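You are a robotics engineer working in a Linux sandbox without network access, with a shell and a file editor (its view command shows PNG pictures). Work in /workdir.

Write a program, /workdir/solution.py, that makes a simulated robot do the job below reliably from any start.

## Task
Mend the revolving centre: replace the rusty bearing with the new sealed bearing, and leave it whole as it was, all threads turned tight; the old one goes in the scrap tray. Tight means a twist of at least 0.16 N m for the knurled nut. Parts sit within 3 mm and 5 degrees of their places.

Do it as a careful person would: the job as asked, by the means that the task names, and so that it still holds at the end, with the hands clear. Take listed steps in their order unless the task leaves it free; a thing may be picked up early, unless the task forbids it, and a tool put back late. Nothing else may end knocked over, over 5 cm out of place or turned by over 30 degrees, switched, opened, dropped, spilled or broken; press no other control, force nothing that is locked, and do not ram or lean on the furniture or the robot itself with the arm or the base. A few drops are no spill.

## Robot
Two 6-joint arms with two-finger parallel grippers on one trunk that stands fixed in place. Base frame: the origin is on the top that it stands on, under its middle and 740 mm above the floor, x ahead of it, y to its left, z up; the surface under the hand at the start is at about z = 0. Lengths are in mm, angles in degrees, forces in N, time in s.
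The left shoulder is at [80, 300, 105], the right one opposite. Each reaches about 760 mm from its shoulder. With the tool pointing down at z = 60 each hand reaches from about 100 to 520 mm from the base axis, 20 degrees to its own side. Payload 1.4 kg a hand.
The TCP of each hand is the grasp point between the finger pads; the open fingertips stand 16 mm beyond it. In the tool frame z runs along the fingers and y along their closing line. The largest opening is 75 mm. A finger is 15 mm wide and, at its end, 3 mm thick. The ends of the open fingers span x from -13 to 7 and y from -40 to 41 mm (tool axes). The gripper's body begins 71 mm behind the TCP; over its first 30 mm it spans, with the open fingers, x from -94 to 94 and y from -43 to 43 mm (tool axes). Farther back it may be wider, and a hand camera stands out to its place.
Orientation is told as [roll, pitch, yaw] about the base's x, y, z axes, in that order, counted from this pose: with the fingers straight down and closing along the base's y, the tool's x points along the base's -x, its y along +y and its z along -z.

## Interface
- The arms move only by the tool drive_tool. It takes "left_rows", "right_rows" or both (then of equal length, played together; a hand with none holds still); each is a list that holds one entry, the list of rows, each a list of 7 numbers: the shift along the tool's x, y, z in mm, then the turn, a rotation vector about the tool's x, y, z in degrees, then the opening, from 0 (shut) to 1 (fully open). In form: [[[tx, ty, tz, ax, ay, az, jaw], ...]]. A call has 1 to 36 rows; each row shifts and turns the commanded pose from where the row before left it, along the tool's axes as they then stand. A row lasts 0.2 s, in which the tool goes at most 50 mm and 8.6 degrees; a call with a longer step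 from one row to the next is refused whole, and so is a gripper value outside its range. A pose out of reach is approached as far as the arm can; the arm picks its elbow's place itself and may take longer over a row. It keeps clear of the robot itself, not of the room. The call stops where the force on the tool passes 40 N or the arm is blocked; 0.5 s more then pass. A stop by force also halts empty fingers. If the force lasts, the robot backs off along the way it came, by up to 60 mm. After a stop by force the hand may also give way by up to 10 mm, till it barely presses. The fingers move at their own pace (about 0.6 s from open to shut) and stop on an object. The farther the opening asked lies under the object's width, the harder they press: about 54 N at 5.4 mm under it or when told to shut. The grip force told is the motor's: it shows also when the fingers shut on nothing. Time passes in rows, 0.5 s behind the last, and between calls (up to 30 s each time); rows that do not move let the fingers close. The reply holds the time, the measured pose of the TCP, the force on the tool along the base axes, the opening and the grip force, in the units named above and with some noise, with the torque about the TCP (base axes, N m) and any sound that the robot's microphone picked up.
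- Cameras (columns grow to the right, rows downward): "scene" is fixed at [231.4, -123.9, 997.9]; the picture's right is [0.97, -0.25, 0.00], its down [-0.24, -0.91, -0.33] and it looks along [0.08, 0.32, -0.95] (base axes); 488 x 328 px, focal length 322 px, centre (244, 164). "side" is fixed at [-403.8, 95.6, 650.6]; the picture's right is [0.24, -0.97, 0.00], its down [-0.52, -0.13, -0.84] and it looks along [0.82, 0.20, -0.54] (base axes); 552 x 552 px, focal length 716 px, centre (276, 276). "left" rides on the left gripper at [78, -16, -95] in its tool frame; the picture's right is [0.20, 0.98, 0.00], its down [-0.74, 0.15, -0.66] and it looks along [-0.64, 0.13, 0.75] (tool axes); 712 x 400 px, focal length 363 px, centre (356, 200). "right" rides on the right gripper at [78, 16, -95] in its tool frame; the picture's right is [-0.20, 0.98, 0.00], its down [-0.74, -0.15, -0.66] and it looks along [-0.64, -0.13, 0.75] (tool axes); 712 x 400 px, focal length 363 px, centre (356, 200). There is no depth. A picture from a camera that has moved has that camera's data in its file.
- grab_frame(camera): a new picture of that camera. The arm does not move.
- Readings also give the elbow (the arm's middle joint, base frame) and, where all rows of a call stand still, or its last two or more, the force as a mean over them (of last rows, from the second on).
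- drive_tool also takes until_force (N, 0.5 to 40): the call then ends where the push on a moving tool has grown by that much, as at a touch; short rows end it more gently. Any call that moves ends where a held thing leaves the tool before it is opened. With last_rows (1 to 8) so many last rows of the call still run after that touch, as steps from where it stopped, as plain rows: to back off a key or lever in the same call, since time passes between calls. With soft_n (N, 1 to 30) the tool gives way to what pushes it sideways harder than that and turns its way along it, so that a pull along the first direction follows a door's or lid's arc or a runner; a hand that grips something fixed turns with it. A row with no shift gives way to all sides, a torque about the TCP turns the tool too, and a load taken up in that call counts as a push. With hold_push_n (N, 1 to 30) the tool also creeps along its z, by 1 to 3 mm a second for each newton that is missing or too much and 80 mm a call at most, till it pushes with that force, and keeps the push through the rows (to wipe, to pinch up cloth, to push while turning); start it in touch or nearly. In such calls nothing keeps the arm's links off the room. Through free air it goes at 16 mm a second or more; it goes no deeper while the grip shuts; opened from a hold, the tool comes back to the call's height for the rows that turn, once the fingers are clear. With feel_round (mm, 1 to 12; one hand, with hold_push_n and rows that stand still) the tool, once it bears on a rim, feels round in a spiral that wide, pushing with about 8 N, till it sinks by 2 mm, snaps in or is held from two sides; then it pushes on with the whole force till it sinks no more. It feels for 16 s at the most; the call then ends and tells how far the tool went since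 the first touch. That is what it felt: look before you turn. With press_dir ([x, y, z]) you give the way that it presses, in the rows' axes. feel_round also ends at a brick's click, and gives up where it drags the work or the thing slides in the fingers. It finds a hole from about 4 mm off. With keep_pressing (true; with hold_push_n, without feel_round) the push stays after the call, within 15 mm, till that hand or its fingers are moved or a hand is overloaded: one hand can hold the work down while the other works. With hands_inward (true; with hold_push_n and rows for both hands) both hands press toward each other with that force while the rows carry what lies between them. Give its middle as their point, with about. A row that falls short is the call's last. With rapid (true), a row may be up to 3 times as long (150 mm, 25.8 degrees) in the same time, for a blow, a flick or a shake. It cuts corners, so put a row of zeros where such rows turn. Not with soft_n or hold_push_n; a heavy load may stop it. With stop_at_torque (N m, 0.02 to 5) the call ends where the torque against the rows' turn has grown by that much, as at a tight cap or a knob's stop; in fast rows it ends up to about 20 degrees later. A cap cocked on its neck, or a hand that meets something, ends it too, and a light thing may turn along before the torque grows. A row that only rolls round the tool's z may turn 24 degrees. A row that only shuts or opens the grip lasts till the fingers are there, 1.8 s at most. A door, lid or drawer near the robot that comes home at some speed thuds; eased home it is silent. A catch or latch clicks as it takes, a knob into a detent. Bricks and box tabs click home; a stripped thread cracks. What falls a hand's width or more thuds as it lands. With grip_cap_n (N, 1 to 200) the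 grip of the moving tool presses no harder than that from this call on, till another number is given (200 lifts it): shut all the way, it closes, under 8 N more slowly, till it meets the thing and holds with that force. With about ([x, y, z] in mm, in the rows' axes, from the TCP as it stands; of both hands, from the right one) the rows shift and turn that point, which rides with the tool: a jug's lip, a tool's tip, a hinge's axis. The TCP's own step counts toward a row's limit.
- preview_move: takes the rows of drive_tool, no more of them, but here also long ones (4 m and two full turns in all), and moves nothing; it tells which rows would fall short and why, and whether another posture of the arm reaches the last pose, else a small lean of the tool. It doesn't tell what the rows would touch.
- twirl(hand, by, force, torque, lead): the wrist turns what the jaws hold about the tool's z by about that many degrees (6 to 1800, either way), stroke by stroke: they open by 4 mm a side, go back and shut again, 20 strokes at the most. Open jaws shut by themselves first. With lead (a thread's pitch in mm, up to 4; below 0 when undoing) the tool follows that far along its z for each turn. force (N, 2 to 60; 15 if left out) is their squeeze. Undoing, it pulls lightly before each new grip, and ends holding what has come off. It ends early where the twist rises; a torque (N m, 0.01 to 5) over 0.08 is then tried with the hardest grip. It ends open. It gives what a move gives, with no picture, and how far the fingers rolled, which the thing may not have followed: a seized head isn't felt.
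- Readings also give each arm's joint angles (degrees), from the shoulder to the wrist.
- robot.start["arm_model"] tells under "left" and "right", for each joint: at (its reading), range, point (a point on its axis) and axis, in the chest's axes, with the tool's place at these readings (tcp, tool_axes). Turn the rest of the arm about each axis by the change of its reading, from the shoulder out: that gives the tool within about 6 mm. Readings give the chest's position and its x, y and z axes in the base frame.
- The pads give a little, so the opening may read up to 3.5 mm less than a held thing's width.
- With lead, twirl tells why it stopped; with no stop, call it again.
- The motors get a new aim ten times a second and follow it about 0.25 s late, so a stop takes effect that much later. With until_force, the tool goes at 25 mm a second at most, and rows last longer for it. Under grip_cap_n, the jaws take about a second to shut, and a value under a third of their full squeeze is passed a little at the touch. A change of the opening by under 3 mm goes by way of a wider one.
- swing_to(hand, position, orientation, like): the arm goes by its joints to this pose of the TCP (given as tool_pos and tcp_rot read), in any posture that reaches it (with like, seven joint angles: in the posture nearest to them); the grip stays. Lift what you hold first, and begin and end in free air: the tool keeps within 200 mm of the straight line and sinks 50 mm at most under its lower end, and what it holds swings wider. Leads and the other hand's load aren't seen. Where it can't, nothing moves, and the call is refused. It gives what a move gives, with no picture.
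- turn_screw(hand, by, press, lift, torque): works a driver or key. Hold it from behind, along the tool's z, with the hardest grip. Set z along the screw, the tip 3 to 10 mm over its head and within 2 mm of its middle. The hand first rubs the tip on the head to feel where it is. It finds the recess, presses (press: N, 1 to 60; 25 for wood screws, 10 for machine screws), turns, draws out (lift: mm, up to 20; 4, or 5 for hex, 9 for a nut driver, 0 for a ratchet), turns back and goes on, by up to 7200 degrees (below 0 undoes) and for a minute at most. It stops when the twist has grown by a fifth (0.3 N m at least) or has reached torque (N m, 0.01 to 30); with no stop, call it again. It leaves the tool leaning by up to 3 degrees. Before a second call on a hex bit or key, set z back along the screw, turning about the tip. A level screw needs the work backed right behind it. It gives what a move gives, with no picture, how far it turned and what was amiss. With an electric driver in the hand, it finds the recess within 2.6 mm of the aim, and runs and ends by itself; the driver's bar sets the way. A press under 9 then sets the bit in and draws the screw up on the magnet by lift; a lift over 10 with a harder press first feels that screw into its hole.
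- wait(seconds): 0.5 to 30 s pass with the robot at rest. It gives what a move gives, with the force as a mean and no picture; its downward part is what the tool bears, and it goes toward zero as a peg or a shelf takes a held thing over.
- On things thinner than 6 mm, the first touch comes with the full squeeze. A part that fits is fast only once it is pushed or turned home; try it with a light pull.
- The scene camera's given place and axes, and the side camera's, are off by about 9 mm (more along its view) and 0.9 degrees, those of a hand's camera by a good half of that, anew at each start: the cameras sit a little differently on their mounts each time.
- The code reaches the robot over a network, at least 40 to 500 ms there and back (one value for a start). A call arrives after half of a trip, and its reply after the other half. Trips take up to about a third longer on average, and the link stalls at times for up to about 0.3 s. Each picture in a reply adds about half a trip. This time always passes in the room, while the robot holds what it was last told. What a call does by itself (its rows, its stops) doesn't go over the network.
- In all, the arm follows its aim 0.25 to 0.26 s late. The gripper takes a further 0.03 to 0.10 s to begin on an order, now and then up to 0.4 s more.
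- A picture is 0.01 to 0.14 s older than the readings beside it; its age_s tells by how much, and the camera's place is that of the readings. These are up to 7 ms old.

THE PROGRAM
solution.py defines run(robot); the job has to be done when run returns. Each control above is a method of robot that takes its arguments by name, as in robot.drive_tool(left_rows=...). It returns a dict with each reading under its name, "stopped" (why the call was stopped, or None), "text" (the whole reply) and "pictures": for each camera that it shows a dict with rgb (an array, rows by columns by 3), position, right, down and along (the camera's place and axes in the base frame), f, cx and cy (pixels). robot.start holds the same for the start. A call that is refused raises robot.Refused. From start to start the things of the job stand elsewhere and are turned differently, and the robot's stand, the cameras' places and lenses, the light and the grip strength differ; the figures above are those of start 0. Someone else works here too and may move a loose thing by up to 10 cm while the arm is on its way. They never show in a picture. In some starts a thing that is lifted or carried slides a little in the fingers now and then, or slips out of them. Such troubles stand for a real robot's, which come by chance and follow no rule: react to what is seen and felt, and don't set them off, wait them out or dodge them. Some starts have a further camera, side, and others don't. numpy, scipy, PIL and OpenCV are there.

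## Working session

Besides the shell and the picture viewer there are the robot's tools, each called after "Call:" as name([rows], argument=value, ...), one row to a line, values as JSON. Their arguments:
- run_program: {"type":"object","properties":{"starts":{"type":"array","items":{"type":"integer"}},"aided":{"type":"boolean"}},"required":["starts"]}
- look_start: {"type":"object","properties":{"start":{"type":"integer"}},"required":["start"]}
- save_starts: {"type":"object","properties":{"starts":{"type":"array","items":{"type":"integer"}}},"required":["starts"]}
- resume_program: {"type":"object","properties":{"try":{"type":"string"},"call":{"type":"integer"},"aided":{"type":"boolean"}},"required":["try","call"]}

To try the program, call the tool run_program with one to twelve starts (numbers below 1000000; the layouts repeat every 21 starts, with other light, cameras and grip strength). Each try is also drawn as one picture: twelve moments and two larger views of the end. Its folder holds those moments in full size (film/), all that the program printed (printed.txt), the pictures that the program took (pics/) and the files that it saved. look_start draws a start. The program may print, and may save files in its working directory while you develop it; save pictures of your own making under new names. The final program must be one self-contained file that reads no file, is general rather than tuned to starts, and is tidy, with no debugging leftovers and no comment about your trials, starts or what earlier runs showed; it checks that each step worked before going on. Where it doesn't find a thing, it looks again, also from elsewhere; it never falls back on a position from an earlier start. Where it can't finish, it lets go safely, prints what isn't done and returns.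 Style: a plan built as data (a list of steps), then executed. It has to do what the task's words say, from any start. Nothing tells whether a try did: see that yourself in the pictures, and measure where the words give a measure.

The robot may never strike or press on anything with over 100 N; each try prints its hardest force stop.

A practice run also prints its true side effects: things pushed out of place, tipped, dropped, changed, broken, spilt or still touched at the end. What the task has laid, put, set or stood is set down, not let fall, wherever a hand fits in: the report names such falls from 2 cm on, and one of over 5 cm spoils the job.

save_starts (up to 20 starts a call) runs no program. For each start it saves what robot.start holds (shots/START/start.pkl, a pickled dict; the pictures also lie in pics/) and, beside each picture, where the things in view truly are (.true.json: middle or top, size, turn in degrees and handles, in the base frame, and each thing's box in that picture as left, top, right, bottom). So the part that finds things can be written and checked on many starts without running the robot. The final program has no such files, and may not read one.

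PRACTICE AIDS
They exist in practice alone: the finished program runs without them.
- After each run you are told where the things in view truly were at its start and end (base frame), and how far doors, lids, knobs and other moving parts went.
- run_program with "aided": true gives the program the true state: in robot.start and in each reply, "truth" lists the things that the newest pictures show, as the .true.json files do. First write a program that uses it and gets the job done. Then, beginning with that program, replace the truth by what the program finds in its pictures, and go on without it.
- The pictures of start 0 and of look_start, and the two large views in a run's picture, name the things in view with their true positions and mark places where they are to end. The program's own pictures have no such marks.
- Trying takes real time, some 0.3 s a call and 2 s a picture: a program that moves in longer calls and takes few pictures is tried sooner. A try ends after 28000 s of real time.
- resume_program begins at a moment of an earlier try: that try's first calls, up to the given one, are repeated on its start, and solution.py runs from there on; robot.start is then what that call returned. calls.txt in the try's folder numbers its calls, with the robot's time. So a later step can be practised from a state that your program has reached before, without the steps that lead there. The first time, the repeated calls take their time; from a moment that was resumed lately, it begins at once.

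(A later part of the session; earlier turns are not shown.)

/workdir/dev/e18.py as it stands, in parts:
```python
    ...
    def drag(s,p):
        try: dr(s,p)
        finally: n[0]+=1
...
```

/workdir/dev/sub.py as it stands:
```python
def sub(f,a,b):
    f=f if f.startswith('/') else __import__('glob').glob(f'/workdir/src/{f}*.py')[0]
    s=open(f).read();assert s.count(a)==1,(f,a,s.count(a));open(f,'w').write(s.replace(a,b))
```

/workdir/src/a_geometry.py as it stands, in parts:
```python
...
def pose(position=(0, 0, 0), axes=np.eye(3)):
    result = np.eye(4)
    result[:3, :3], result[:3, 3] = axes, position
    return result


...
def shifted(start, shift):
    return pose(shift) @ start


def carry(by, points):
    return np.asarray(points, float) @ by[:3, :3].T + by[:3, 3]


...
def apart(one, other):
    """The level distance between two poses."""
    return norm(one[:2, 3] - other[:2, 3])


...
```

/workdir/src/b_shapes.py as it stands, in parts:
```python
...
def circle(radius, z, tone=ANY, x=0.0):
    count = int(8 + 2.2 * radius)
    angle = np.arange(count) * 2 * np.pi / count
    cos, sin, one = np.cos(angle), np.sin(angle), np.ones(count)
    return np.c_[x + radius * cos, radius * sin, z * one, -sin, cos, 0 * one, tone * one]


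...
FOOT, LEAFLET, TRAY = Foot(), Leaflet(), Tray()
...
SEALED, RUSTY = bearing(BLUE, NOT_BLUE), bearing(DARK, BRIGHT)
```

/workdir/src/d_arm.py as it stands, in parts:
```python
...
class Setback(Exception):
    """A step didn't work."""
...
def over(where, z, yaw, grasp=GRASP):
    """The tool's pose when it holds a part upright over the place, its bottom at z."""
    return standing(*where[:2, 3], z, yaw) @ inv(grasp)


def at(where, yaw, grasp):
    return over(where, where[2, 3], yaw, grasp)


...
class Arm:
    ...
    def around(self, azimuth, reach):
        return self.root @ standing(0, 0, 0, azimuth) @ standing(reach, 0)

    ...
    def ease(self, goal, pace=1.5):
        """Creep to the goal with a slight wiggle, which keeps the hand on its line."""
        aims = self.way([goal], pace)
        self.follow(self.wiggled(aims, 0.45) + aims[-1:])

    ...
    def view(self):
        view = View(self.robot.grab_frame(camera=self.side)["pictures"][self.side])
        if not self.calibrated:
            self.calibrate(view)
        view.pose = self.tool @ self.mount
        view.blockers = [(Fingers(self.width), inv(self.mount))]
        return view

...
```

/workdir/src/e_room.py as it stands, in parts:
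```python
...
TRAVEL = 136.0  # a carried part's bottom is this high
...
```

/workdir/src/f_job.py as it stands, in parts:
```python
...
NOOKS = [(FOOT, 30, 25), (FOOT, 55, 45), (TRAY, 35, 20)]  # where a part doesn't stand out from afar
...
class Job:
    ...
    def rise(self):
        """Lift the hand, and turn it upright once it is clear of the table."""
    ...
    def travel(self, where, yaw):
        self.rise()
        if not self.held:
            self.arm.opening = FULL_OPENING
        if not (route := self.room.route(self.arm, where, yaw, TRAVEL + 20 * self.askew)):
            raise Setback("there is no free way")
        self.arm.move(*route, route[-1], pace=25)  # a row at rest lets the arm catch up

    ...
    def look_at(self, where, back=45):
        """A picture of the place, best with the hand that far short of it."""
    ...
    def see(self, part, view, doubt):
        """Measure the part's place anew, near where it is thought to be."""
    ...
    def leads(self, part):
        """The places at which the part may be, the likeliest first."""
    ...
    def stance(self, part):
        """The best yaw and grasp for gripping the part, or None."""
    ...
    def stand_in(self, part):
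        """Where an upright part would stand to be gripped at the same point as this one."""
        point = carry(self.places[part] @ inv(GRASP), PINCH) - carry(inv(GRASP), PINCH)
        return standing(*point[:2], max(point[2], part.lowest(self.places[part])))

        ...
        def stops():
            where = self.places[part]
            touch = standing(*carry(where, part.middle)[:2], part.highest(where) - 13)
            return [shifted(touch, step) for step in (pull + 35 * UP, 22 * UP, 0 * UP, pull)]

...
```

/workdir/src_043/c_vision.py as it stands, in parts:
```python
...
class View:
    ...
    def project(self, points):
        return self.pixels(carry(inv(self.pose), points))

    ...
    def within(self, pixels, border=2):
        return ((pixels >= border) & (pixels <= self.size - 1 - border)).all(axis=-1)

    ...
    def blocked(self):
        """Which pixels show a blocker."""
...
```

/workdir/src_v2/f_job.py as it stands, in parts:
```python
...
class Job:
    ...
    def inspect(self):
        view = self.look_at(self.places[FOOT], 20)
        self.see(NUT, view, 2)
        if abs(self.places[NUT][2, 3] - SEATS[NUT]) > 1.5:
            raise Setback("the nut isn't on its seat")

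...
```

```bash
cd /workdir && cat src/d_arm.py src/e_room.py
```

```text
# --------------------------------------------------------------------- arm

FULL_OPENING = 75.0
GRASP = pose((0, 0, 19), FINGERS_DOWN)  # a well held part, in the tool frame
PINCH = np.array([0, 0, 10])  # the middle of the pads' hold on it


class Setback(Exception):
    """A step didn't work."""


def pitched(pitch, roll=0):
    """The grasp with the part pitched about the fingers' closing line, and rolled across it."""
    return pose(PINCH, turn((roll, pitch, 0))) @ shifted(GRASP, -PINCH)


def pitch_of(grasp):
    return heading(-grasp[[2, 0], 2])


def over(where, z, yaw, grasp=GRASP):
    """The tool's pose when it holds a part upright over the place, its bottom at z."""
    return standing(*where[:2, 3], z, yaw) @ inv(grasp)


def at(where, yaw, grasp):
    return over(where, where[2, 3], yaw, grasp)


def partway(start, end, share):
    swing = turn_vector(end[:3, :3] @ start[:3, :3].T)
    return pose(start[:3, 3] + share * (end[:3, 3] - start[:3, 3]), turn(share * swing) @ start[:3, :3])


class Kinematics:
    """The arm's joints, by the model that the robot gives: one upright, three across, and two in the wrist."""

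    def __init__(self, model, chest):
        self.at, self.limits = np.array(model["at"]), np.array(model["range"]).T
        self.points, self.axes = np.add(model["point"], chest), np.array(model["axis"])
        axes = Rotation.from_matrix(np.transpose(model["tool_axes"])).as_matrix()
        self.tool = pose(np.add(model["tcp"], chest), axes)
        self.root = self.points[0, :2]

    def forward(self, joints):
        """The tool's pose, its change with each joint, and a point on each joint."""
        moved, points, axes = np.eye(4), [], []
        for point, axis, angle in zip(self.points, self.axes, joints - self.at):
            points.append(carry(moved, point))
            axes.append(moved[:3, :3] @ axis)
            turned = turn(axis * angle)
            moved = moved @ pose(point - turned @ point, turned)
        tool, points = moved @ self.tool, np.array(points)
        return tool, np.c_[np.radians(np.cross(axes, tool[:3, 3] - points)), axes].T, points

    def inverse(self, goal):
        """The joint angles, limits aside, that put the tool there; None if the arm would be overstretched."""
        (_, shoulder, _, elbow, wrist, knuckle, hand), (upright, across, *_, tilting, rolling) = self.points, self.axes
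        pivot, moved = hand + rolling * (rolling @ (knuckle - hand)), goal @ inv(self.tool)
        swing = heading(carry(moved, pivot)[:2] - self.root) - heading(pivot[:2] - self.root)
        moved = standing(*self.root, 0, -swing) @ standing(*-self.root) @ moved
        rolled = moved[:3, :3] @ rolling
        tilted = turn(90 * across) @ (rolled - across * (across @ rolled)) * np.linalg.det([across, rolling, tilting])
        pitch = angle_about(across, tilting, tilted)
        pitching, upper, fore = turn(pitch * across), elbow - shoulder, wrist - elbow
        span = carry(moved, pivot) + pitching @ (wrist - pivot) - shoulder
        stretch = (span @ span - upper @ upper - fore @ fore) / (2 * norm(upper) * norm(fore))
        if abs(stretch) > 0.92:
            return None
        bend = np.degrees(np.arccos(stretch)) - angle_about(across, upper, fore)
        dip = angle_about(across, upper + turn(bend * across) @ fore, span)
        return self.at + (swing * upright[2], dip, 0, bend, pitch - dip - bend,
                          angle_about(pitching @ tilting, pitching @ rolling, rolled),
                          angle_about(rolled, tilted, moved[:3, :3] @ tilting))

    def leeway(self, joints):
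        """How far the joints are from their limits."""
        if joints is None:
            return -np.inf
        return np.minimum(joints - self.limits[0], self.limits[1] - joints)[self.axes.any(axis=1)].min()


class Lean:
    """How the hand's true tilt (about x and y) and height differ from the readings.

    It is learnt from the pictures, as offsets of the joints plus a part that
    changes smoothly from place to place, plus the joints' play.
    """
    OFFSETS = np.array([1.5, 1.5, 0.0, 1.5, 3.0, 3.0, 3.0])
    SMOOTH, EXTENT, PLAY = np.array([0.6, 0.6, 2.0]), 120.0, np.array([0.3, 0.3, 0.8])

    def __init__(self, kinematics):
        self.kinematics = kinematics
        self.postures, self.values = np.zeros((0, 3, 8)), np.zeros(0)
        self.covariance = self.information = np.zeros((0, 0))

    def posture(self, joints):
        """The tool's position, beside the effect of each joint's offset."""
        tool, change, _ = self.kinematics.forward(joints)
        return np.c_[tool[:3, 3], change[[3, 4, 2]] * self.OFFSETS]

    def shared(self, one, others):
        """The covariance of the difference at one posture with that at the others."""
        nearness = np.exp(-0.5 * (norm(others[..., 0] - one[:, 0], axis=1) / self.EXTENT) ** 2)
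        return one[:, 1:] @ others[..., 1:].reshape(-1, 7).T + np.kron(nearness, np.diag(self.SMOOTH ** 2))

    def expect(self, joints):
        """The mean and covariance of the difference at these joint angles."""
        here = self.posture(joints)
        shared = self.shared(here, self.postures)
        gain = shared @ self.information
        return gain @ self.values, self.shared(here, here[None]) - gain @ shared.T + np.diag(self.PLAY ** 2)

    def learn(self, joints, value, doubt):
        here = self.posture(joints)
        shared = self.shared(here, self.postures)
        own = self.shared(here, here[None]) + np.diag(self.PLAY ** 2) + doubt
        self.covariance = np.block([[self.covariance, shared.T], [shared, own]])
        self.information = inv(self.covariance)
        self.postures, self.values = np.r_[self.postures, here[None]], np.r_[self.values, value]

    @staticmethod
    def applied(tool, lean):
        return pose(tool[:3, 3] + lean[2] * UP, turn((lean[0], lean[1], 0)) @ tool[:3, :3])


class Arm:
    """One arm with its gripper and camera. Goals are true poses; aims are poses as the arm reads them."""
    WIGGLE = np.array([1.6, -2.0, 0.0, 2.6, -1.6, 1.4, 0.0])
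    REACH = 550.0  # of the raised hand

    def __init__(self, robot, side):
        self.robot, self.side, self.reply = robot, side, robot.start
        self.kinematics = Kinematics(robot.start["arm_model"][side], robot.start["chest position"])
        self.root = standing(*self.kinematics.root)
        self.lean = Lean(self.kinematics)
        self.aim, self.opening = self.read_pose, FULL_OPENING
        self.mount, self.calibrated = inv(self.read_pose) @ View(robot.start["pictures"][side]).pose, False

    def reading(self, name):
        return np.array(self.reply[f"{self.side}_{name}"], float)

    @property
    def read_pose(self):
        axes = Rotation.from_euler("xyz", self.reading("tcp_rot"), degrees=True).as_matrix()
        return pose(self.reading("tool_pos"), axes @ FINGERS_DOWN)

    @property
    def joints(self):
        return self.reading("joint angles")

    @property
    def width(self):
        return float(self.reading("grip_width"))

    @property
    def tool(self):
        return Lean.applied(self.read_pose, self.lean.expect(self.joints)[0])

    @property
    def yaw(self):
        return heading(self.tool[:3, 1]) - 90

    def azimuth(self, where):
        return heading(where[:3, 3] - self.root[:3, 3])

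    def around(self, azimuth, reach):
        return self.root @ standing(0, 0, 0, azimuth) @ standing(reach, 0)

    def above(self, where, z, yaw):
        """The pose of the raised hand that comes as near to the place and the yaw as the joints allow."""
        azimuth = self.azimuth(where)
        turned = np.clip(wrapped(yaw - azimuth), -110, 110)
        reach = np.clip(apart(where, self.root), np.interp(abs(turned), (25, 110), (120, 150)), self.REACH)
        return over(self.around(azimuth, reach), z, azimuth + turned)

    def aim_for(self, goal):
        """The aim for a goal, with the fingers leaning outward if the joints need that."""
        tip, across = (goal @ GRASP)[:3, 3], toward(self.azimuth(goal) + 90)
        for angle in np.r_[0:10, 10:61:2]:
            leaned = pose(tip, turn(-angle * across)) @ shifted(goal, -tip)
            joints = self.kinematics.inverse(leaned)
            if joints is not None:
                aim = Lean.applied(leaned, -self.lean.expect(joints)[0])
                if self.kinematics.leeway(self.kinematics.inverse(aim)) > 3:
                    return aim
        raise Setback("the place is out of reach")

    def attained(self, goal):
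        """The true pose that the tool takes for a goal, and two points of the wrist."""
        aim = self.aim_for(goal)
        joints = self.kinematics.inverse(aim)
        return Lean.applied(aim, self.lean.expect(joints)[0]), self.kinematics.forward(joints)[2][4:6]

    def faces(self, goal, where):
        """Whether the camera has the place in its picture when the tool is at the goal."""
        seen = inv(self.attained(goal)[0] @ self.mount) @ where
        return (np.abs(seen[:2, 3]) < np.multiply((0.8, 0.47), seen[2, 3])).all()

    def way(self, goals, pace):
        """Aims that lead through the goals, at most `pace` apart."""
        aims = [self.aim]
        for goal in goals:
            start, end = aims[-1], self.aim_for(goal)
            step = inv(start) @ end
            count = int(max(norm(step[:3, 3]) / pace, norm(turn_vector(step[:3, :3])) / 8)) + 1
            aims += [partway(start, end, row / count) for row in range(1, count + 1)]
        return aims[1:]

    def wiggled(self, aims, sizes):
        """The aims with all joints swinging to and fro, which frees them of their friction."""
        change = self.kinematics.forward(self.kinematics.inverse(aims[-1]))[1] @ self.WIGGLE
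        swings = np.outer(sizes * (-1) ** np.arange(len(aims)), change)
        return [pose(aim[:3, 3] + swing[:3], turn(swing[3:]) @ aim[:3, :3]) for aim, swing in zip(aims, swings)]

    def rows(self, aims):
        steps = [inv(start) @ end for start, end in zip([self.aim] + aims, aims)]
        rows = [np.r_[step[:3, 3], turn_vector(step[:3, :3]), self.opening / FULL_OPENING].tolist() for step in steps]
        return {f"{self.side}_rows": [rows]}

    def free(self, aims):
        """Whether the arm keeps clear of the rest of the robot at these aims."""
        return "would meet" not in self.robot.preview_move(**self.rows(aims))["text"]

    def reaches(self, route, descent, margin):
        """Whether the arm is free on the route, and to wiggle within the margin round the descent."""
        try:
            aims = [self.aim_for(goal) for goal in route[::len(route) // 10 + 1] + descent]
            for goal, yaw in product(descent[-3::2], range(0, 360, 90)):
                beside = shifted(goal, margin * toward(self.azimuth(goal) + yaw) - 5 * UP)
                aims += self.wiggled([self.aim_for(beside)] * 2, 1)
            return self.free(aims)
        except (Setback, self.robot.Refused):
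            return False

    def back_off(self):
        """Step away from the part of the robot that is in the way."""
        steps = [20 * toward(yaw) + 8 * UP for yaw in range(0, 360, 45)]
        if steps := [step for step in steps if self.free([shifted(self.aim, step)])]:
            self.reply = self.robot.drive_tool(**self.rows([shifted(self.aim, np.mean(steps, axis=0))]))
            self.aim = self.read_pose

    def follow(self, aims, **options):
        """Drive through the aims, a row each."""
        for first in range(0, len(aims), 36):
            chunk = aims[first:first + 36]
            self.reply = self.robot.drive_tool(**self.rows(chunk), **options)
            if (stopped := self.reply["stopped"]) or "out of reach" in self.reply["text"]:
                self.aim = self.read_pose
                if "would meet" in self.reply["text"]:
                    self.back_off()
                raise Setback(stopped or "the arm falls short")
            self.aim = chunk[-1]

    def move(self, *goals, pace=20):
        self.follow(self.way(goals, pace))

    def ease(self, goal, pace=1.5):
        """Creep to the goal with a slight wiggle, which keeps the hand on its line."""
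        aims = self.way([goal], pace)
        self.follow(self.wiggled(aims, 0.45) + aims[-1:])

    def settle(self, goal, tolerance):
        """Move to the goal, and trim the command till the hand rests there."""
        aim, trim = self.aim_for(goal), pose()
        for trial in range(4):
            miss = norm((self.read_pose @ GRASP - aim @ GRASP)[:3, 3] * (1, 1, 0.6))
            if trial == 3 and miss > tolerance + 3:
                self.aim = trim @ aim
                raise Setback("the hand doesn't get there")
            if trial:
                self.aim = partway(aim, self.read_pose, 0.5 + 0.5 * ramp(miss, 1, 4))
                if (goal @ GRASP)[2, 3] < 10:  # the fingertips may rest on the table
                    self.aim[2, 3] = min(self.aim[2, 3], aim[2, 3])
                trim = trim @ aim @ inv(self.aim)
            if miss < tolerance and norm(turn_vector((inv(aim) @ self.read_pose)[:3, :3])) < 3 or trial == 3:
                return
            self.follow(self.way([goal], 15) + self.wiggled([aim] * 14, np.linspace(1, 0.3, 14)) + [aim])

    def open(self, opening):
        """Stop pushing and open the fingers."""
        self.follow([partway(self.aim, shifted(self.read_pose, 3 * UP), row / 3) for row in (1, 2, 3)])
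        self.opening = min(opening, FULL_OPENING)
        self.follow([self.aim] * 3)

    def shut(self, force):
        self.opening = 0
        self.follow([self.aim] * 4, grip_cap_n=force)

    def grips(self, part):
        return self.opening == 0 and -3.5 < self.width - 2 * part.radius < 2

    def view(self):
        view = View(self.robot.grab_frame(camera=self.side)["pictures"][self.side])
        if not self.calibrated:
            self.calibrate(view)
        view.pose = self.tool @ self.mount
        view.blockers = [(Fingers(self.width), inv(self.mount))]
        return view

    def calibrate(self, view):
        """Find how the camera sits on the hand, from the open fingers in its picture."""
        fit = view.find(Fingers(self.width),
                        lambda guess: inv(self.mount @ pose(guess[:3] * (3.5, 3.5, 7), turn(0.4 * guess[3:]))),
                        np.outer(np.linspace(-4, 4, 41), np.eye(6)[2]), 45, kept=8)
        if fit.score > 0.6:
            self.mount, self.calibrated = inv(fit.pose), True

    def sight(self, view, shape, expected, doubt, height=0.0, fallen=False):
        """The pose of a thing that stands near the expected one, truest at that height on it, or None.

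        A fallen thing may lie any way round. The sight also teaches the lean,
        and sets the view's pose by the thing.
        """
        read, (lean, covariance) = self.read_pose, self.lean.expect(self.joints)
        spread = np.linalg.cholesky(covariance)

        def thing(guess):
            moved = shifted(expected, (*doubt * guess[3:5], 0))
            return shape.tumbled(moved, (*180 * guess[5:], 0)) if fallen else moved @ standing(0, 0, 0, 4 * guess[5])

        def place(guess):
            return inv(Lean.applied(read, lean + spread @ guess[:3]) @ self.mount) @ thing(guess)

        guesses = scattered(int(6 * doubt + 6 * spread[2, 2]), np.ones(6))
        if fallen:
            guesses = np.pad(tumbles(expected, (0, 25, 52, 90, 126, 180)) / 180, ((1, 0), (5, 0)))
        fit = view.find(shape, place, guesses, int(15 + 3 * doubt), 60 if fallen else 3 + len(guesses) // 25)
        if fit.score < 0.5 or norm(fit.guess[:3]) > 6:
            return None
        after = inv(inv(fit.information + np.eye(len(fit.guess)))[:3, :3])
        alone = inv(after - 0.999 * np.eye(3))
        self.lean.learn(self.joints, lean + spread @ alone @ after @ fit.guess[:3], spread @ alone @ spread.T)
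        found = thing(fit.guess)
        found[:2, 3] = carry(self.tool @ self.mount @ fit.pose, height * UP)[:2]
        view.pose = found @ inv(fit.pose)
        return found


# -------------------------------------------------------------------- room

TRAVEL = 136.0  # a carried part's bottom is this high
HOVER = 50.0  # from this height down the hand keeps its pitch
PITCHES = (0, 13, -13, 26, -26, 39, -39, 46, -46)


@cache
def hand_points(shut):
    """Points that fill the shut or closing fingers, the gripper's body and the camera, in the tool frame."""
    points = np.mgrid[-90:100:12, -88:89:12.5, -107:17:12].reshape(3, -1).T
    x, y, z = np.abs(points + (45, 0, 89)).T
    openings = (0,) if shut else (25, 50, FULL_OPENING)
    fingers = np.any([Fingers(opening).holds(points, 2) for opening in openings], axis=0)
    return points[fingers | (z < 20) & ((x < 46) | (y < 30))]


def down_to(where):
    """The stops on the way straight down to the place."""
    return [shifted(where, lift * UP) for lift in (HOVER, 22, 0)]


def risk(gap):
    """The cost of passing a thing at that gap."""
    return 400 / min(gap, 28) if gap > 9 else np.inf


@cache
def enclosing_planes(thing):
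    """For each of the thing's hulls, planes that touch it at its faces, edges and corners."""
    slants = [turn(yaw * UP) @ turn((0, slant, 0))[:, 2] for yaw in range(0, 360, 45) for slant in (0, 45, 90)]
    planes = []
    for hull in thing.hulls:
        normals = np.unique(np.vstack([ConvexHull(hull).equations[:, :3], slants]).round(3), axis=0)
        planes.append(np.c_[normals, -(hull @ normals.T).max(axis=0)])
    return planes


class Room:
    """Where the things were last seen, and how much room they leave."""
    TRUNK = Round([(0, 52), (45, 52)]), Round([(0, 22), (900, 22)])
    SHOULDER = Round([(0, 42), (45, 42)])

    def __init__(self, arms):
        self.places, self.tried = {}, []
        self.fixed = [(part, pose()) for part in self.TRUNK] + [(self.SHOULDER, arm.root) for arm in arms]

    def gaps(self, points, but=None):
        """How far each point is from the nearest thing."""
        things = [(thing, where) for thing, where in chain(self.fixed, self.places.items()) if thing is not but]
        hulls = [planes @ inv(where) for thing, where in things for planes in enclosing_planes(thing)]
        return np.min([(points @ planes[:, :3].T + planes[:, 3]).max(axis=-1) for planes in hulls], axis=0)

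    def clearance(self, arm, goals, but=None):
        """The least gap that the hand and wrist leave at these goals. The fingers may come nearer than the rest."""
        try:
            tools, wrists = zip(*map(arm.attained, goals))
        except Setback:
            return -np.inf
        hand = hand_points(arm.width < 5)
        hands, fingers = np.array([carry(tool, hand) for tool in tools]), hand[:, 2] > -60
        return min((self.gaps(hands, but) + 5 * fingers).min(), self.gaps(np.array(wrists)).min() - 55,
                   hands[:, ~fingers, 2].min())

    def best_stance(self, arm, stops, but, cost, rolls=(0,)):
        """The yaw and grasp of least cost and risk for the hand's way down through these stops, or None."""
        stances = []
        for turned, *angles in product(range(-130, 131, 10), PITCHES, rolls):
            yaw, twist = arm.azimuth(stops[-1]) + turned, 0.03 * abs(turned)
            stances.append((twist + cost(at(stops[-1], yaw, pitched(*angles))), twist, yaw, angles))
        best, choice = np.inf, None
        for least, twist, yaw, angles in sorted(stances):
            if least + risk(np.inf) >= best:
                break
            descent = [at(stop, yaw, pitched(*angles)) for stop in stops]
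            descent[:0] = [partway(arm.above(stops[0], TRAVEL, yaw), descent[0], share) for share in (0, 0.35, 0.7)]
            if least + risk(gap := self.clearance(arm, descent, but)) >= best:
                continue
            total = risk(gap) + twist + cost(arm.attained(descent[-1])[0])
            route = total < best and self.route(arm, stops[0], yaw)
            for margin, total in ((16, total), (6, total + risk(gap))):
                if route and total < best and arm.reaches(route, descent, margin):
                    best, choice = total, (yaw, pitched(*angles))
        return choice

    def route(self, arm, where, yaw, z=TRAVEL):
        """Goals at that height from the hand to the place, on a bend if need be; none if all ways are barred."""
        start = arm.tool @ GRASP
        shares = np.linspace(0, 1, int(apart(start, where) / 40) + 4)
        azimuths = np.linspace(arm.azimuth(start), arm.azimuth(where), len(shares))
        yaws = azimuths + np.linspace(wrapped(arm.yaw - azimuths[0]), wrapped(yaw - azimuths[-1]), len(shares))
        ends = np.array([apart(start, arm.root), apart(where, arm.root)])
        swing = np.radians(min(np.ptp(azimuths), 170))
        straight = np.cos(swing / 2) / np.cos(swing * (shares - 0.5)) / np.interp(shares, (0, 1), 1 / ends)
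        for bend in (0, 40, 100, 200, -60):
            reaches = np.maximum(straight - bend * np.sin(np.pi * shares), min(*ends, 150))
            goals = [arm.above(point, z, turned) for point, turned in zip(map(arm.around, azimuths, reaches), yaws)]
            if self.clearance(arm, goals) > min(5, self.clearance(arm, goals[:1]) - 3):
                return goals
        return []

    def free_spot(self, arms, roomy):
        """A free place on the table near the centre that these arms reach. A roomy one lets the hand pitch."""
        room, nearest = (130, 290) if roomy else (85, 225)
        spots = np.mgrid[165:500:15, -600:600:15, 5:6].reshape(3, -1).T
        merit = np.minimum(self.gaps(spots), room) - 0.1 * norm(spots - self.places[FOOT][:3, 3], axis=1)
        for arm in arms:
            reach = norm(spots - arm.root[:3, 3], axis=1)
            merit -= 2 * np.abs(reach - reach.clip(nearest, 370))
        for where in self.tried:
            merit -= np.maximum(100 - norm(spots - where[:3, 3], axis=1), 0)
        return standing(*spots[merit.argmax(), :2])

    def way_out(self, part, spot):
        """The shift, roughly toward the spot, that keeps the part farthest from the other things."""
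        start = np.r_[carry(self.places[part], part.middle)[:2], 5]
        shifts = [length * toward(heading(spot[:3, 3] - start) + angle)
                  for length, angle in product((45, 90), range(-60, 61, 20))]
        return min(shifts, key=lambda shift: (1 / self.gaps(np.linspace(start, start + shift), part).clip(1)).sum())
```

```bash
cd /workdir && cat src/a_geometry.py src/b_shapes.py; cat mk.sh; cat dev/e18.py; cat dev/sub.py; ls dev; cat dev/sum.sh
```

```text
"""Replace the rusty bearing of the revolving centre with the sealed one.

Lengths are in mm and angles in degrees. A pose is a 4 x 4 matrix. Things are
found by fitting the edges of their known shapes to the pictures.
"""
from contextlib import suppress
from functools import cache
from itertools import chain, product

import cv2
import numpy as np
from numpy.linalg import inv, norm
from scipy.spatial import ConvexHull
from scipy.spatial.transform import Rotation

# ---------------------------------------------------------------- geometry

UP = np.array([0.0, 0.0, 1.0])
FINGERS_DOWN = np.diag([-1.0, 1.0, -1.0])


def turn(vector):
    """The rotation matrix of a rotation vector."""
    return cv2.Rodrigues(np.radians(np.array(vector, float)))[0]


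def turn_vector(axes):
    return Rotation.from_matrix(axes).as_rotvec(degrees=True)


def pose(position=(0, 0, 0), axes=np.eye(3)):
    result = np.eye(4)
    result[:3, :3], result[:3, 3] = axes, position
    return result


def standing(x, y, z=0.0, yaw=0.0):
    return pose((x, y, z), turn((0, 0, yaw)))


def shifted(start, shift):
    return pose(shift) @ start


def carry(by, points):
    return np.asarray(points, float) @ by[:3, :3].T + by[:3, 3]


def heading(vector):
    return np.degrees(np.arctan2(vector[1], vector[0]))


def angle_about(axis, start, end):
    return heading((start @ end, np.linalg.det([start, end, axis])))


def toward(yaw):
    return turn(yaw * UP)[:, 0]


def wrapped(angle):
    return (angle + 180) % 360 - 180


def apart(one, other):
    """The level distance between two poses."""
    return norm(one[:2, 3] - other[:2, 3])


def ramp(values, none, full):
    return np.clip((values - none) / (full - none), 0, 1)


def tilt(where):
    """The angle between the pose's z axis and that of its frame."""
    return np.degrees(np.arctan2(norm(where[:2, 2]), where[2, 2]))


# ------------------------------------------------------------------ shapes
# A shape lists its edges as rows of point, tangent and tone. Seen from the eye
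# an edge runs anticlockwise round its inner side; the tone tells how that side
# differs from the outer one. Its hulls are sets of points that together enclose it.

ANY, DARK, BRIGHT, BLUE, NOT_BLUE = range(5)
TONES = np.array([[0, 0, 0], [-0.3, -0.75, -0.6], [0.58, 0.58, 0.58], [-0.8, -0.4, 1.0], [0.8, 0.4, -1.0]])


def corners(x, y, height):
    """The corners of a box that stands round the origin."""
    return np.array(list(product((-x, x), (-y, y), (0, height))))


def line(a, b, count, tone=ANY):
    a, b = np.array(a, float), np.array(b, float)
    share = (np.arange(count)[:, None] + 0.5) / count
    return np.c_[a + share * (b - a), np.tile([*(b - a) / norm(b - a), tone], (count, 1))]


def circle(radius, z, tone=ANY, x=0.0):
    count = int(8 + 2.2 * radius)
    angle = np.arange(count) * 2 * np.pi / count
    cos, sin, one = np.cos(angle), np.sin(angle), np.ones(count)
    return np.c_[x + radius * cos, radius * sin, z * one, -sin, cos, 0 * one, tone * one]


def box_outline(middle, half, radius, eye, tone, spacing=3.5):
    """The outline of a box whose edges are rounded by the radius."""
    half = np.array(half, float) - radius
    edges = []
    for along, one, other in ((0, 1, 2), (1, 2, 0), (2, 0, 1)):
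        axis = np.eye(3)[along]
        for signs in ((1, 1), (1, -1), (-1, 1), (-1, -1)):
            corner = np.zeros(3)
            corner[[one, other]] = signs
            centre = middle + corner * half
            sight = (eye - centre) * (1 - axis)
            if sight[one] * signs[0] * sight[other] * signs[1] >= 0:
                continue
            out = np.zeros(3)
            out[[one, other]] = np.abs(sight[[other, one]]) * signs / norm(sight)
            way = axis * half * np.sign(sight[one] * out[other] - sight[other] * out[one])
            centre = centre + radius * out
            edges.append(line(centre - way, centre + way, int(2 * half[along] / spacing) + 1, tone))
    return edges


class Round:
    """A turned part about its z axis, from the (z, radius) corners of its outside and bore.

    Its flank is a tilt at which it may be laid on the table when it can't be stood up.
    """

    def __init__(self, outside, bore=((0, 0),), rims=(), rims_below=(), flank=0):
        self.outside, self.bore, self.flank = np.array(outside, float), np.array(bore, float), flank
        self.height, self.radius = self.outside.max(axis=0)
        self.middle = self.height / 2 * UP
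        self.rims = [circle(*rim) for rim in rims]
        self.rims_below = [circle(*rim) * (1, 1, 1, -1, -1, -1, 1) for rim in rims_below]
        self.hulls = [[turn(yaw * UP) @ (radius, 0, z) for z, radius in outside for yaw in range(0, 360, 30)]]

    def lowest(self, where):
        """The height of its lowest point at that pose."""
        return where[2, 3] + (self.outside @ (where[2, 2], -norm(where[:2, 2]))).min()

    def highest(self, where):
        return where[2, 3] + (self.outside @ (where[2, 2], norm(where[:2, 2]))).max()

    def tumbled(self, where, rotation):
        """Its pose after a rotation about its middle, resting as low as before."""
        turned = where @ pose(self.middle, turn(rotation)) @ pose(-self.middle)
        return shifted(turned, (self.lowest(where) - self.lowest(turned)) * UP)

    def holds(self, points, margin=0.0):
        radius, z = np.hypot(points[..., 0], points[..., 1]), points[..., 2]
        return ((z > self.outside[0, 0] - margin) & (z < self.height + margin)
                & (radius < np.interp(z, *self.outside.T) + margin)
                & (radius >= np.interp(z, *self.bore.T) - margin))

    def edges(self, eye):
        edges = self.rims + (self.rims_below if eye[2] < 0 else [])
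        for (z0, r0), (z1, r1) in zip(self.outside, self.outside[1:]):
            if z1 - z0 < 5:
                continue
            cos = (r0 + (r1 - r0) * (eye[2] - z0) / (z1 - z0)) / (norm(eye[:2]) + 1e-9)
            if abs(cos) < 0.95:
                for side in (1, -1):
                    angle = np.arctan2(eye[1], eye[0]) + side * np.arccos(cos)
                    out = np.array([np.cos(angle), np.sin(angle), 0])
                    ends = [r0 * out + z0 * UP, r1 * out + z1 * UP][::side]
                    edges.append(line(*ends, int((z1 - z0) / 3)))
        return np.vstack(edges)


class Foot:
    """The centre's block, with a bolted lug at each end."""
    BLOCK, ROUNDING = np.array([39.63, 34.62, 15.55]), 2.8
    LUGS = np.array([62.2, 11.8, 3.8])
    BOLT_X, BOLT_RADIUS, BOLT_TOP = 52.33, 4.62, 10.2
    hulls = [corners(40, 35, 31), corners(62, 12, 10)]

    def holds(self, points, margin=0.0):
        beyond = np.abs(points - self.BLOCK[2] * UP) - (self.BLOCK - self.ROUNDING)
        return ((norm(np.maximum(beyond, 0), axis=-1) < self.ROUNDING + margin)
                | (np.abs(points - self.LUGS[2] * UP) < self.LUGS + margin).all(axis=-1))

    def edges(self, eye):
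        return np.vstack(
            box_outline(self.BLOCK[2] * UP, self.BLOCK, self.ROUNDING, eye, DARK)
            + box_outline(self.LUGS[2] * UP, self.LUGS, 0.3, eye, DARK, 2.5)
            + [circle(self.BOLT_RADIUS, self.BOLT_TOP, BRIGHT, x) for x in (self.BOLT_X, -self.BOLT_X)])


class Stack:
    """Shapes on one axis, each at its height."""

    def __init__(self, *layers):
        self.layers = layers

    def holds(self, points, margin=0.0):
        return np.any([shape.holds(points - z * UP, margin) for shape, z in self.layers], axis=0)

    def edges(self, eye):
        return np.vstack([shape.edges(eye - z * UP) + z * np.eye(7)[2] for shape, z in self.layers])


class Fingers:
    """Both fingers at an opening, in the tool frame."""
    FRONT, TIP, HEEL, SLOPE, FLARE = 6.5, 16.1, -5.4, 0.82, 0.5
    THICKNESS = np.array([(-50.0, 23.9), (-10.8, 7.55), (16.1, 2.76)])

    def __init__(self, opening):
        self.half = opening / 2

    def back(self, z):
        return self.HEEL - self.SLOPE * (self.TIP - z)

    def holds(self, points, margin=0.0):
        x, y, z = points[..., 0], np.abs(points[..., 1]) - self.half, points[..., 2]
        return ((z < self.TIP + margin) & (x < self.FRONT + margin) & (x > self.back(z) - margin)
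                & (y > -margin) & (y < np.interp(z, *self.THICKNESS.T) + margin))

    def outline(self, side):
        points = [(self.FRONT, self.half + thickness, z) for z, thickness in self.THICKNESS]
        points += [(self.FRONT, self.half, self.TIP), (self.HEEL, self.half, self.TIP),
                   (self.back(-25), self.half + self.FLARE, -25)]
        return (np.array(points) * (1, side, 1))[::side]

    def edges(self, eye):
        return np.vstack([line(a, b, int(2 + 3 * np.sqrt(norm(b - a))), DARK) for side in (1, -1)
                          for a, b in zip(self.outline(side), self.outline(side)[1:])])


class Leaflet:
    """The leaflet's sloping sheet."""
    SHEET = [(210, 37, 265), (-210, 37, 265), (-210, -96, 2), (210, -96, 2)]
    SIDES = np.vstack([line(a, b, 36, BRIGHT) for a, b in zip(SHEET, SHEET[1:] + SHEET[:1])])
    hulls = [np.vstack([SHEET, corners(210, 96, 2)])]

    def holds(self, points, margin=0.0):
        return np.zeros(points.shape[:-1], bool)

    def edges(self, eye):
        return self.SIDES


class Tray:
    """The scrap tray's four walls."""
    HALF, FLOOR = np.array([75, 55]), 4.0
    hulls = ([corners(3, 55, 30) + (x, 0, 0) for x in (-72, 72)]
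             + [corners(75, 3, 30) + (0, y, 0) for y in (-52, 52)])


def bearing(seal_tone, race_tone):
    top, bottom = ([(17.8, z, seal_tone), (13.47, z, race_tone), (10.43, z)] for z in (16, 0))
    return Round([(0, 21), (16, 21)], [(0, 10.43)], [(21, 16), (21, 0)] + top, bottom)


FOOT, LEAFLET, TRAY = Foot(), Leaflet(), Tray()
SPINDLE = Round([(30, 15.7), (50.3, 15.7), (52, 13), (58, 13), (58.01, 10), (72, 10), (74, 8), (74.01, 6),
                 (99, 6), (100, 4), (109.5, 4), (111, 2.9)], rims=[(15.7, 50.3, BRIGHT), (2.9, 111)])
NUT = Round([(0, 8.5), (5.69, 8.5), (5.7, 12.8), (16, 12.8)], [(0, 4.25)],
            [(12.8, 16), (12.8, 5.7), (4.25, 16), (8.5, 0.3)], [(4.25, 0)])
CONE = Round([(0, 27.5), (21.8, 27.5), (40, 14.47)], [(15, 21.4), (15.01, 6.42)],
             [(27.5, 0), (27.5, 21.8), (14.47, 40), (6.42, 40)], [(21.4, 0), (6.42, 15)], flank=125.6)
SEALED, RUSTY = bearing(BLUE, NOT_BLUE), bearing(DARK, BRIGHT)


#!/bin/bash
# mk.sh [extra dev files]: dev build with logging hooks; mk.sh final: clean build
cd /workdir
if [ "$1" = final ]; then cat src/*.py > solution.py; else cat src/*.py "$@" dev/hooks.py > solution.py; fi
python3 -m py_compile solution.py

def run(robot):
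    robot.start.setdefault('arm_model',MODEL)
    robot.start['pictures']={c:robot.grab_frame(camera=c)['pictures'][c] for c in('left','right','scene')}
    S=standing
    cases={484:(RUSTY,S(265,250,0,-90),(),{RUSTY:S(120,277),SEALED:S(87,52),CONE:S(345,136),NUT:S(362,357),TRAY:S(151,469,0,-78),LEAFLET:S(553,243,0,-87)}),
     557:(SEALED,S(265,250,0,-90),(),{RUSTY:S(151,484,4),SEALED:S(162,250),CONE:S(376,345),NUT:S(386,244),TRAY:S(148,485,0,-94),LEAFLET:S(566,256,0,-84)}),
     608:(SEALED,S(265,250,0,-90),(),{RUSTY:S(151,484,4),SEALED:S(96,253),CONE:S(363,358),NUT:S(390,195),TRAY:S(148,485,0,-94),LEAFLET:S(566,256,0,-84)}),
     974:(NUT,S(215,300,0,-90),(SEALED,CONE),{NUT:S(62,212),TRAY:S(267,547,0,-60),LEAFLET:S(484,408,0,-94)})}
    part,c,on,places=cases[min(cases,key=lambda t:abs(t-robot.start['t']))]
    job=Job(robot)
    for p in(FOOT,SPINDLE,*on): job.places[p]=shifted(c,SEATS.get(p,0)*UP)
    job.places.update(places);job.fallen.add(part)
    st=Job.stance
    dr=Job.drag;n=[0]
    def drag(s,p):
        try: dr(s,p)
        finally: n[0]+=1
    Job.drag=drag
    Job.stance=lambda s,p:st(s,p) if s.arm is s.worker and n[0] else None
    for _ in range(3):
        try: job.recover();job.take(part);break
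        except Setback as e: print('SETBACK',e)
    robot.grab_frame(camera='scene')
GUARD=250
def sub(f,a,b):
    f=f if f.startswith('/') else __import__('glob').glob(f'/workdir/src/{f}*.py')[0]
    s=open(f).read();assert s.count(a)==1,(f,a,s.count(a));open(f,'w').write(s.replace(a,b))
common.py
d1.py
d10.py
d11.py
d12.py
d13.py
d14.py
d15.py
d16.py
d17.py
d18.py
d19.py
d2.py
d20.py
d21.py
d3.py
d30.py
d31.py
d32.py
d33.py
d34.py
d35.py
d36.py
d4.py
d40.py
d41.py
d42.py
d43.py
d44.py
d45.py
d5.py
d6.py
d7.py
d8.py
d9.py
dims.py
e1.py
e10.py
e11.py
e12.py
e13.py
e14.py
e15.py
e16.py
e17.py
e18.py
e2.py
e3.py
e4.py
e5.py
e6.py
e7.py
e8.py
e9.py
ed.py
fake.py
final_a.py
final_b.py
hooks.py
ins.py
kin.py
l.sh
layout.py
lib.py
margins.py
model.py
moves.py
odd.py
ov.py
p.py
pull.py
slides.py
sub.py
sum.sh
tz.py
tz2.py
#!/bin/bash
# sum.sh NNN [width lines]: setbacks of the runs
for d in /workdir/runs/$1_*; do echo "== $(basename $d) done $(grep -c '^Done' $d/printed.txt) $(grep '^cpu' $d/printed.txt)"; grep -nE "^(Setback|Not|Trace|Looking)" $d/printed.txt | grep -v "^[0-9]*:Looking further: the part isn't where" | sed -E "s/Setback in '(.{0,16})[^']*'/ \1/; s/stopped in row [0-9]+ .(left|right) hand.: //" | cut -c1-${2:-80} | uniq -c -f1 | sed 's/^ *//' | head -${3:-7}; done
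```

```bash
cd /workdir/dev && cat > ed50.py <<'EOF'
from sub import sub
sub('c_v', '''        """The logarithm of red over blue on a part at that pose."""
        pixels = self.project(carry(where, circle(0.7 * part.radius, 0.7 * part.height)[:, :3]))
        columns, rows = pixels.clip(0, self.size - 1).astype(int).T
        return np.median(np.log(self.rgb[rows, columns] + 8) @ (1, 0, -1))
''', '''        """The logarithm of red over blue on what shows of a part at that pose."""
        pixels = self.project(carry(where, circle(0.7 * part.radius, 0.7 * part.height)[:, :3]))
        columns, rows = pixels.clip(0, self.size - 1).astype(int).T
        shown = self.within(pixels) & ~self.blocked()[rows, columns]
        return np.median(np.log(self.rgb[rows, columns][shown | ~shown.any()] + 8) @ (1, 0, -1))
''')
sub('f_', '''        if redness < 0.08 if part is RUSTY else redness > 0.25:
            return None
''', '''        if not (0.08 < redness < 1.5 if part is RUSTY else redness < 0.25):
            return None
''')
sub('f_', '''        del self.places[part]
        raise Setback("the part isn't where it was")''', '''        raise Setback("the part isn't where it was")''')
sub('f_', '''        for (thing, *nook), signs in product(NOOKS''', '''        for arm, azimuth in product(self.arms_for(self.places[FOOT]), range(-90, 91, 45)):
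            yield arm.around(azimuth, 70)
        for (thing, *nook), signs in product(NOOKS''')
sub('f_', '''    def use(self, arm):
''', '''    def arms_for(self, where):
        """Both arms, first the one that is best placed to fetch a part from there."""
        return sorted(self.arms, key=lambda arm: apart(arm.root, where) - 120 * (arm is self.worker))

    def use(self, arm):
''')
sub('f_', '''    def locate(self, part):
        """Find the part, if possible with a hand that can grip it."""
        for lead in self.leads(part):
            self.places[part] = lead
            arms = sorted(self.arms, key=lambda arm: apart(arm.root, lead) - 120 * (arm is self.worker))
            try:
                for arm in arms + arms[:1]:
                    self.use(arm)
                    if self.stance(part):
                        break
                return self.see(part, self.look_at(lead, 20 if self.mounted(part) else 45), 15)
            except Setback as setback:
                print(f"Looking further: {setback}.")
                self.places.pop(part, None)
''', '''    def inspect(self, part, arm):
        self.use(arm)
        self.see(part, self.look_at(self.places[part], 20 if self.mounted(part) else 45), 15)

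    def locate(self, part):
        for lead in self.leads(part):
            self.places[part] = lead
            try:
                return self.inspect(part, self.arms_for(lead)[0])
            except Setback as setback:
                print(f"Looking further: {setback}.")
                del self.places[part]
''')
sub('f_', '''        """Draw the part into the open, with the shut fingertips in its bore or on its top."""''',
 '''        """Draw the part into the open with the shut fingertips. Tells whether the hand had room for that."""''')
sub('f_', '''        if not stance:
            raise Setback("there is no room for the hand")
        self.travel(stops()[0], stance[0])''', '''        if not stance:
            return False
        self.travel(stops()[0], stance[0])''')
sub('f_', '''            self.see(part, self.view(), doubt)
        for stop in stops()[2:]:
            self.arm.ease(at(stop, *stance), pace=2.5)
        self.places[part] = shifted(self.places[part], pull)
        self.rise()

    def pick_up(self, part):
        """Lift the part, or drag it to a better place if the hand has no room to grip it."""
        self.locate(part)
        where, mounted = self.stand_in(part), self.mounted(part)
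        if not (stance := self.stance(part)):
            return self.drag(part)
''', '''            with suppress(Setback):  # the shut fingers may hide the part
                self.see(part, self.view(), doubt)
        for stop in stops()[2:]:
            self.arm.ease(at(stop, *stance), pace=2.5)
        self.places[part] = shifted(self.places[part], pull)
        self.rise()
        return True

    def lift(self, part):
        """Grip and raise the part. Tells whether the hand had room for that."""
        where, mounted = self.stand_in(part), self.mounted(part)
        if not (stance := self.stance(part)):
            return False
''')
sub('f_', '''            self.arm.ease(over(where, TRAVEL, self.arm.yaw), pace=2.5)
        self.rise()

''', '''            self.arm.ease(over(where, TRAVEL, self.arm.yaw), pace=2.5)
        self.rise()
        return True

    def pick_up(self, part):
        """Lift the part, or drag it to a better place if there is no room to grip it."""
        self.locate(part)
        for arm in self.arms_for(self.places[part]):
            if arm is not self.arm:
                self.inspect(part, arm)
            if self.lift(part) or self.drag(part):
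                return
        raise Setback("there is no room for the hand")

''')
EOF
python3 ed50.py && cd .. && ./mk.sh dev/model.py dev/e18.py && cat dev/hooks.py
```

```text
# ---- dev hooks
import pickle as _pk,os as _os,sys as _sys,time as _time
np.set_printoptions(precision=1,suppress=True,linewidth=200)
_LOG=[];_N=[0];_R=[None]
def _name(shape):
    if isinstance(shape,Stack): return '+'.join(_name(s) for s,_ in shape.layers)
    return next((k for k,v in globals().items() if v is shape),type(shape).__name__)
def _stack(skip=('follow','move','call','attempt','run','_find','_sight','<module>')):
    f=_sys._getframe(2);n=[]
    while f and f.f_code.co_name!='attempt':
        if f.f_code.co_name not in skip and f.f_code.co_name[0]!='_': n.append(f.f_code.co_name)
        f=f.f_back
    return n
_vi=View.__init__
def _init(s,p):
    _vi(s,p);_N[0]+=1;s.n=_N[0];s.pic=p;s.call=_R[0].n if _R[0] else 0
    _os.makedirs('v',exist_ok=True);cv2.imwrite(f'v/{s.n}.png',np.ascontiguousarray(s.pic['rgb'][...,::-1]))
View.__init__=_init
_vf=View.find
def _find(s,shape,place,*a,**k):
    f=_vf(s,shape,place,*a,**k);by=_stack()
    pack=lambda x:('F',x.half*2) if isinstance(x,Fingers) else ('S',[(pack(a),z) for a,z in x.layers]) if isinstance(x,Stack) else ('N',_name(x))
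    if 'candidates' in by: return f
    _LOG.append(dict(n=s.n,by=by,pic={k:v for k,v in s.pic.items() if k!='rgb'},cam=s.pose,name=_name(shape),shape=pack(shape),pose=f.pose,score=f.score,guess=f.guess,info=f.information,blockers=[(pack(a),T) for a,T in s.blockers],**getattr(s,'extra',{})))
    x=''
    if by[0]=='view': H=s.extra['mount']@f.pose;x=f'held {H[:3,3]} {turn_vector(H[:3,:3]@FINGERS_DOWN)}'
    if by[0]=='see': x=f'z {(s.pose@f.pose)[2,3]:.1f}'
    print(f'    fit#{len(_LOG)-1} v{s.n} {by[0]} {_name(shape)} {f.score:.2f} g',f.guess,x)
    return f
View.find=_find
_av=Arm.view
def _view(s,*a,**k):
    v=_av(s,*a,**k);v.extra=dict(read=s.read_pose,joints=s.joints,mount=s.mount,side=s.side,width=s.width);return v
Arm.view=_view
_as=Arm.sight
def _sight(s,*a,**k):
    T=_as(s,*a,**k);print('    sight',_show(T),'grasp at',(s.tool@GRASP)[:3,3],'lean',s.lean.expect(s.joints)[0]);return T
Arm.sight=_sight
def _show(r):
    if isinstance(r,np.ndarray) and r.shape==(4,4): return f'{r[:3,3]}@{heading(r[:3,0]):.0f}'+(f'/{tilt(r):.0f}' if r[2,2]<.99 else '')
    if isinstance(r,(list,tuple)): return '('+' '.join(_show(x) for x in r[:3])+')'
    return f'{r:.2f}' if isinstance(r,float) else str(r)
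def _trace(cls,name):
    g=getattr(cls,name)
    def _f(s,*a,**k):
        r=g(s,*a,**k);print('   ',name,f'v{s.view.n}' if cls is Overview else '',_name(a[0]) if a and name=='candidates' else '',_show(r));return r
    setattr(cls,name,_f)
for _c,_n in((Overview,'candidates'),(Overview,'tray'),(Overview,'leaflet'),(Overview,'bare'),(Room,'best_stance'),(Room,'free_spot'),(Job,'held_offset')):
    if hasattr(_c,_n): _trace(_c,_n)
class _Robot:
    def __init__(s,r): s.r=r;s.start=r.start;s.Refused=r.Refused;s.n=0;_R[0]=s;s.last={}
    def __getattr__(s,name):
        def call(**k):
            if _time.process_time()>globals().get('GUARD',700): raise RuntimeError('cpu guard')
            s.n+=1;r=getattr(s.r,name)(**k)
            if name in('grab_frame','preview_move'):
                for t in r.get('truth') or []:
                    if 'centre' in t and s.last.get(t['name'])!=(key:=(t['centre'],t['tilt'],t['yaw'])): s.last[t['name']]=key;print('      TRUE',t['name'],*key)
                return r
            h=k.get('hand','right' if 'right_rows' in k else 'left');rows=k.pop(h+'_rows',[[]])[0];k.pop('hand',0)
            extra={a:str(b)[:110] for a,b in r.items() if not a.startswith('stopped in') and a not in('text','t','truth','pictures','chest position','chest axes') and not a.startswith(('left_','right_')) and 'joints allow' not in a and b}
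            print(f'  c{s.n} t{r["t"]:.0f} {h[0]} {"<".join(_stack()[:2])} {len(rows)}',np.array(r[h+'_tool_pos']),np.array(r[h+'_tcp_rot']),'F',np.array(r[h+'_ft_force']),'Tz',r[h+'_wrist_torque'][2],'w',r[h+'_grip_width'],r[h+'_grasp_force'],extra or '')
            return r
        return call
_run=run
def run(robot):
    t=_time.process_time()
    try: _run(_Robot(robot))
    except Exception: print(__import__('traceback').format_exc())
    finally:
        _pk.dump(_LOG,open('fits.pkl','wb'));print('cpu',round(_time.process_time()-t),'views',_N[0]);print('\n'*2500)
```

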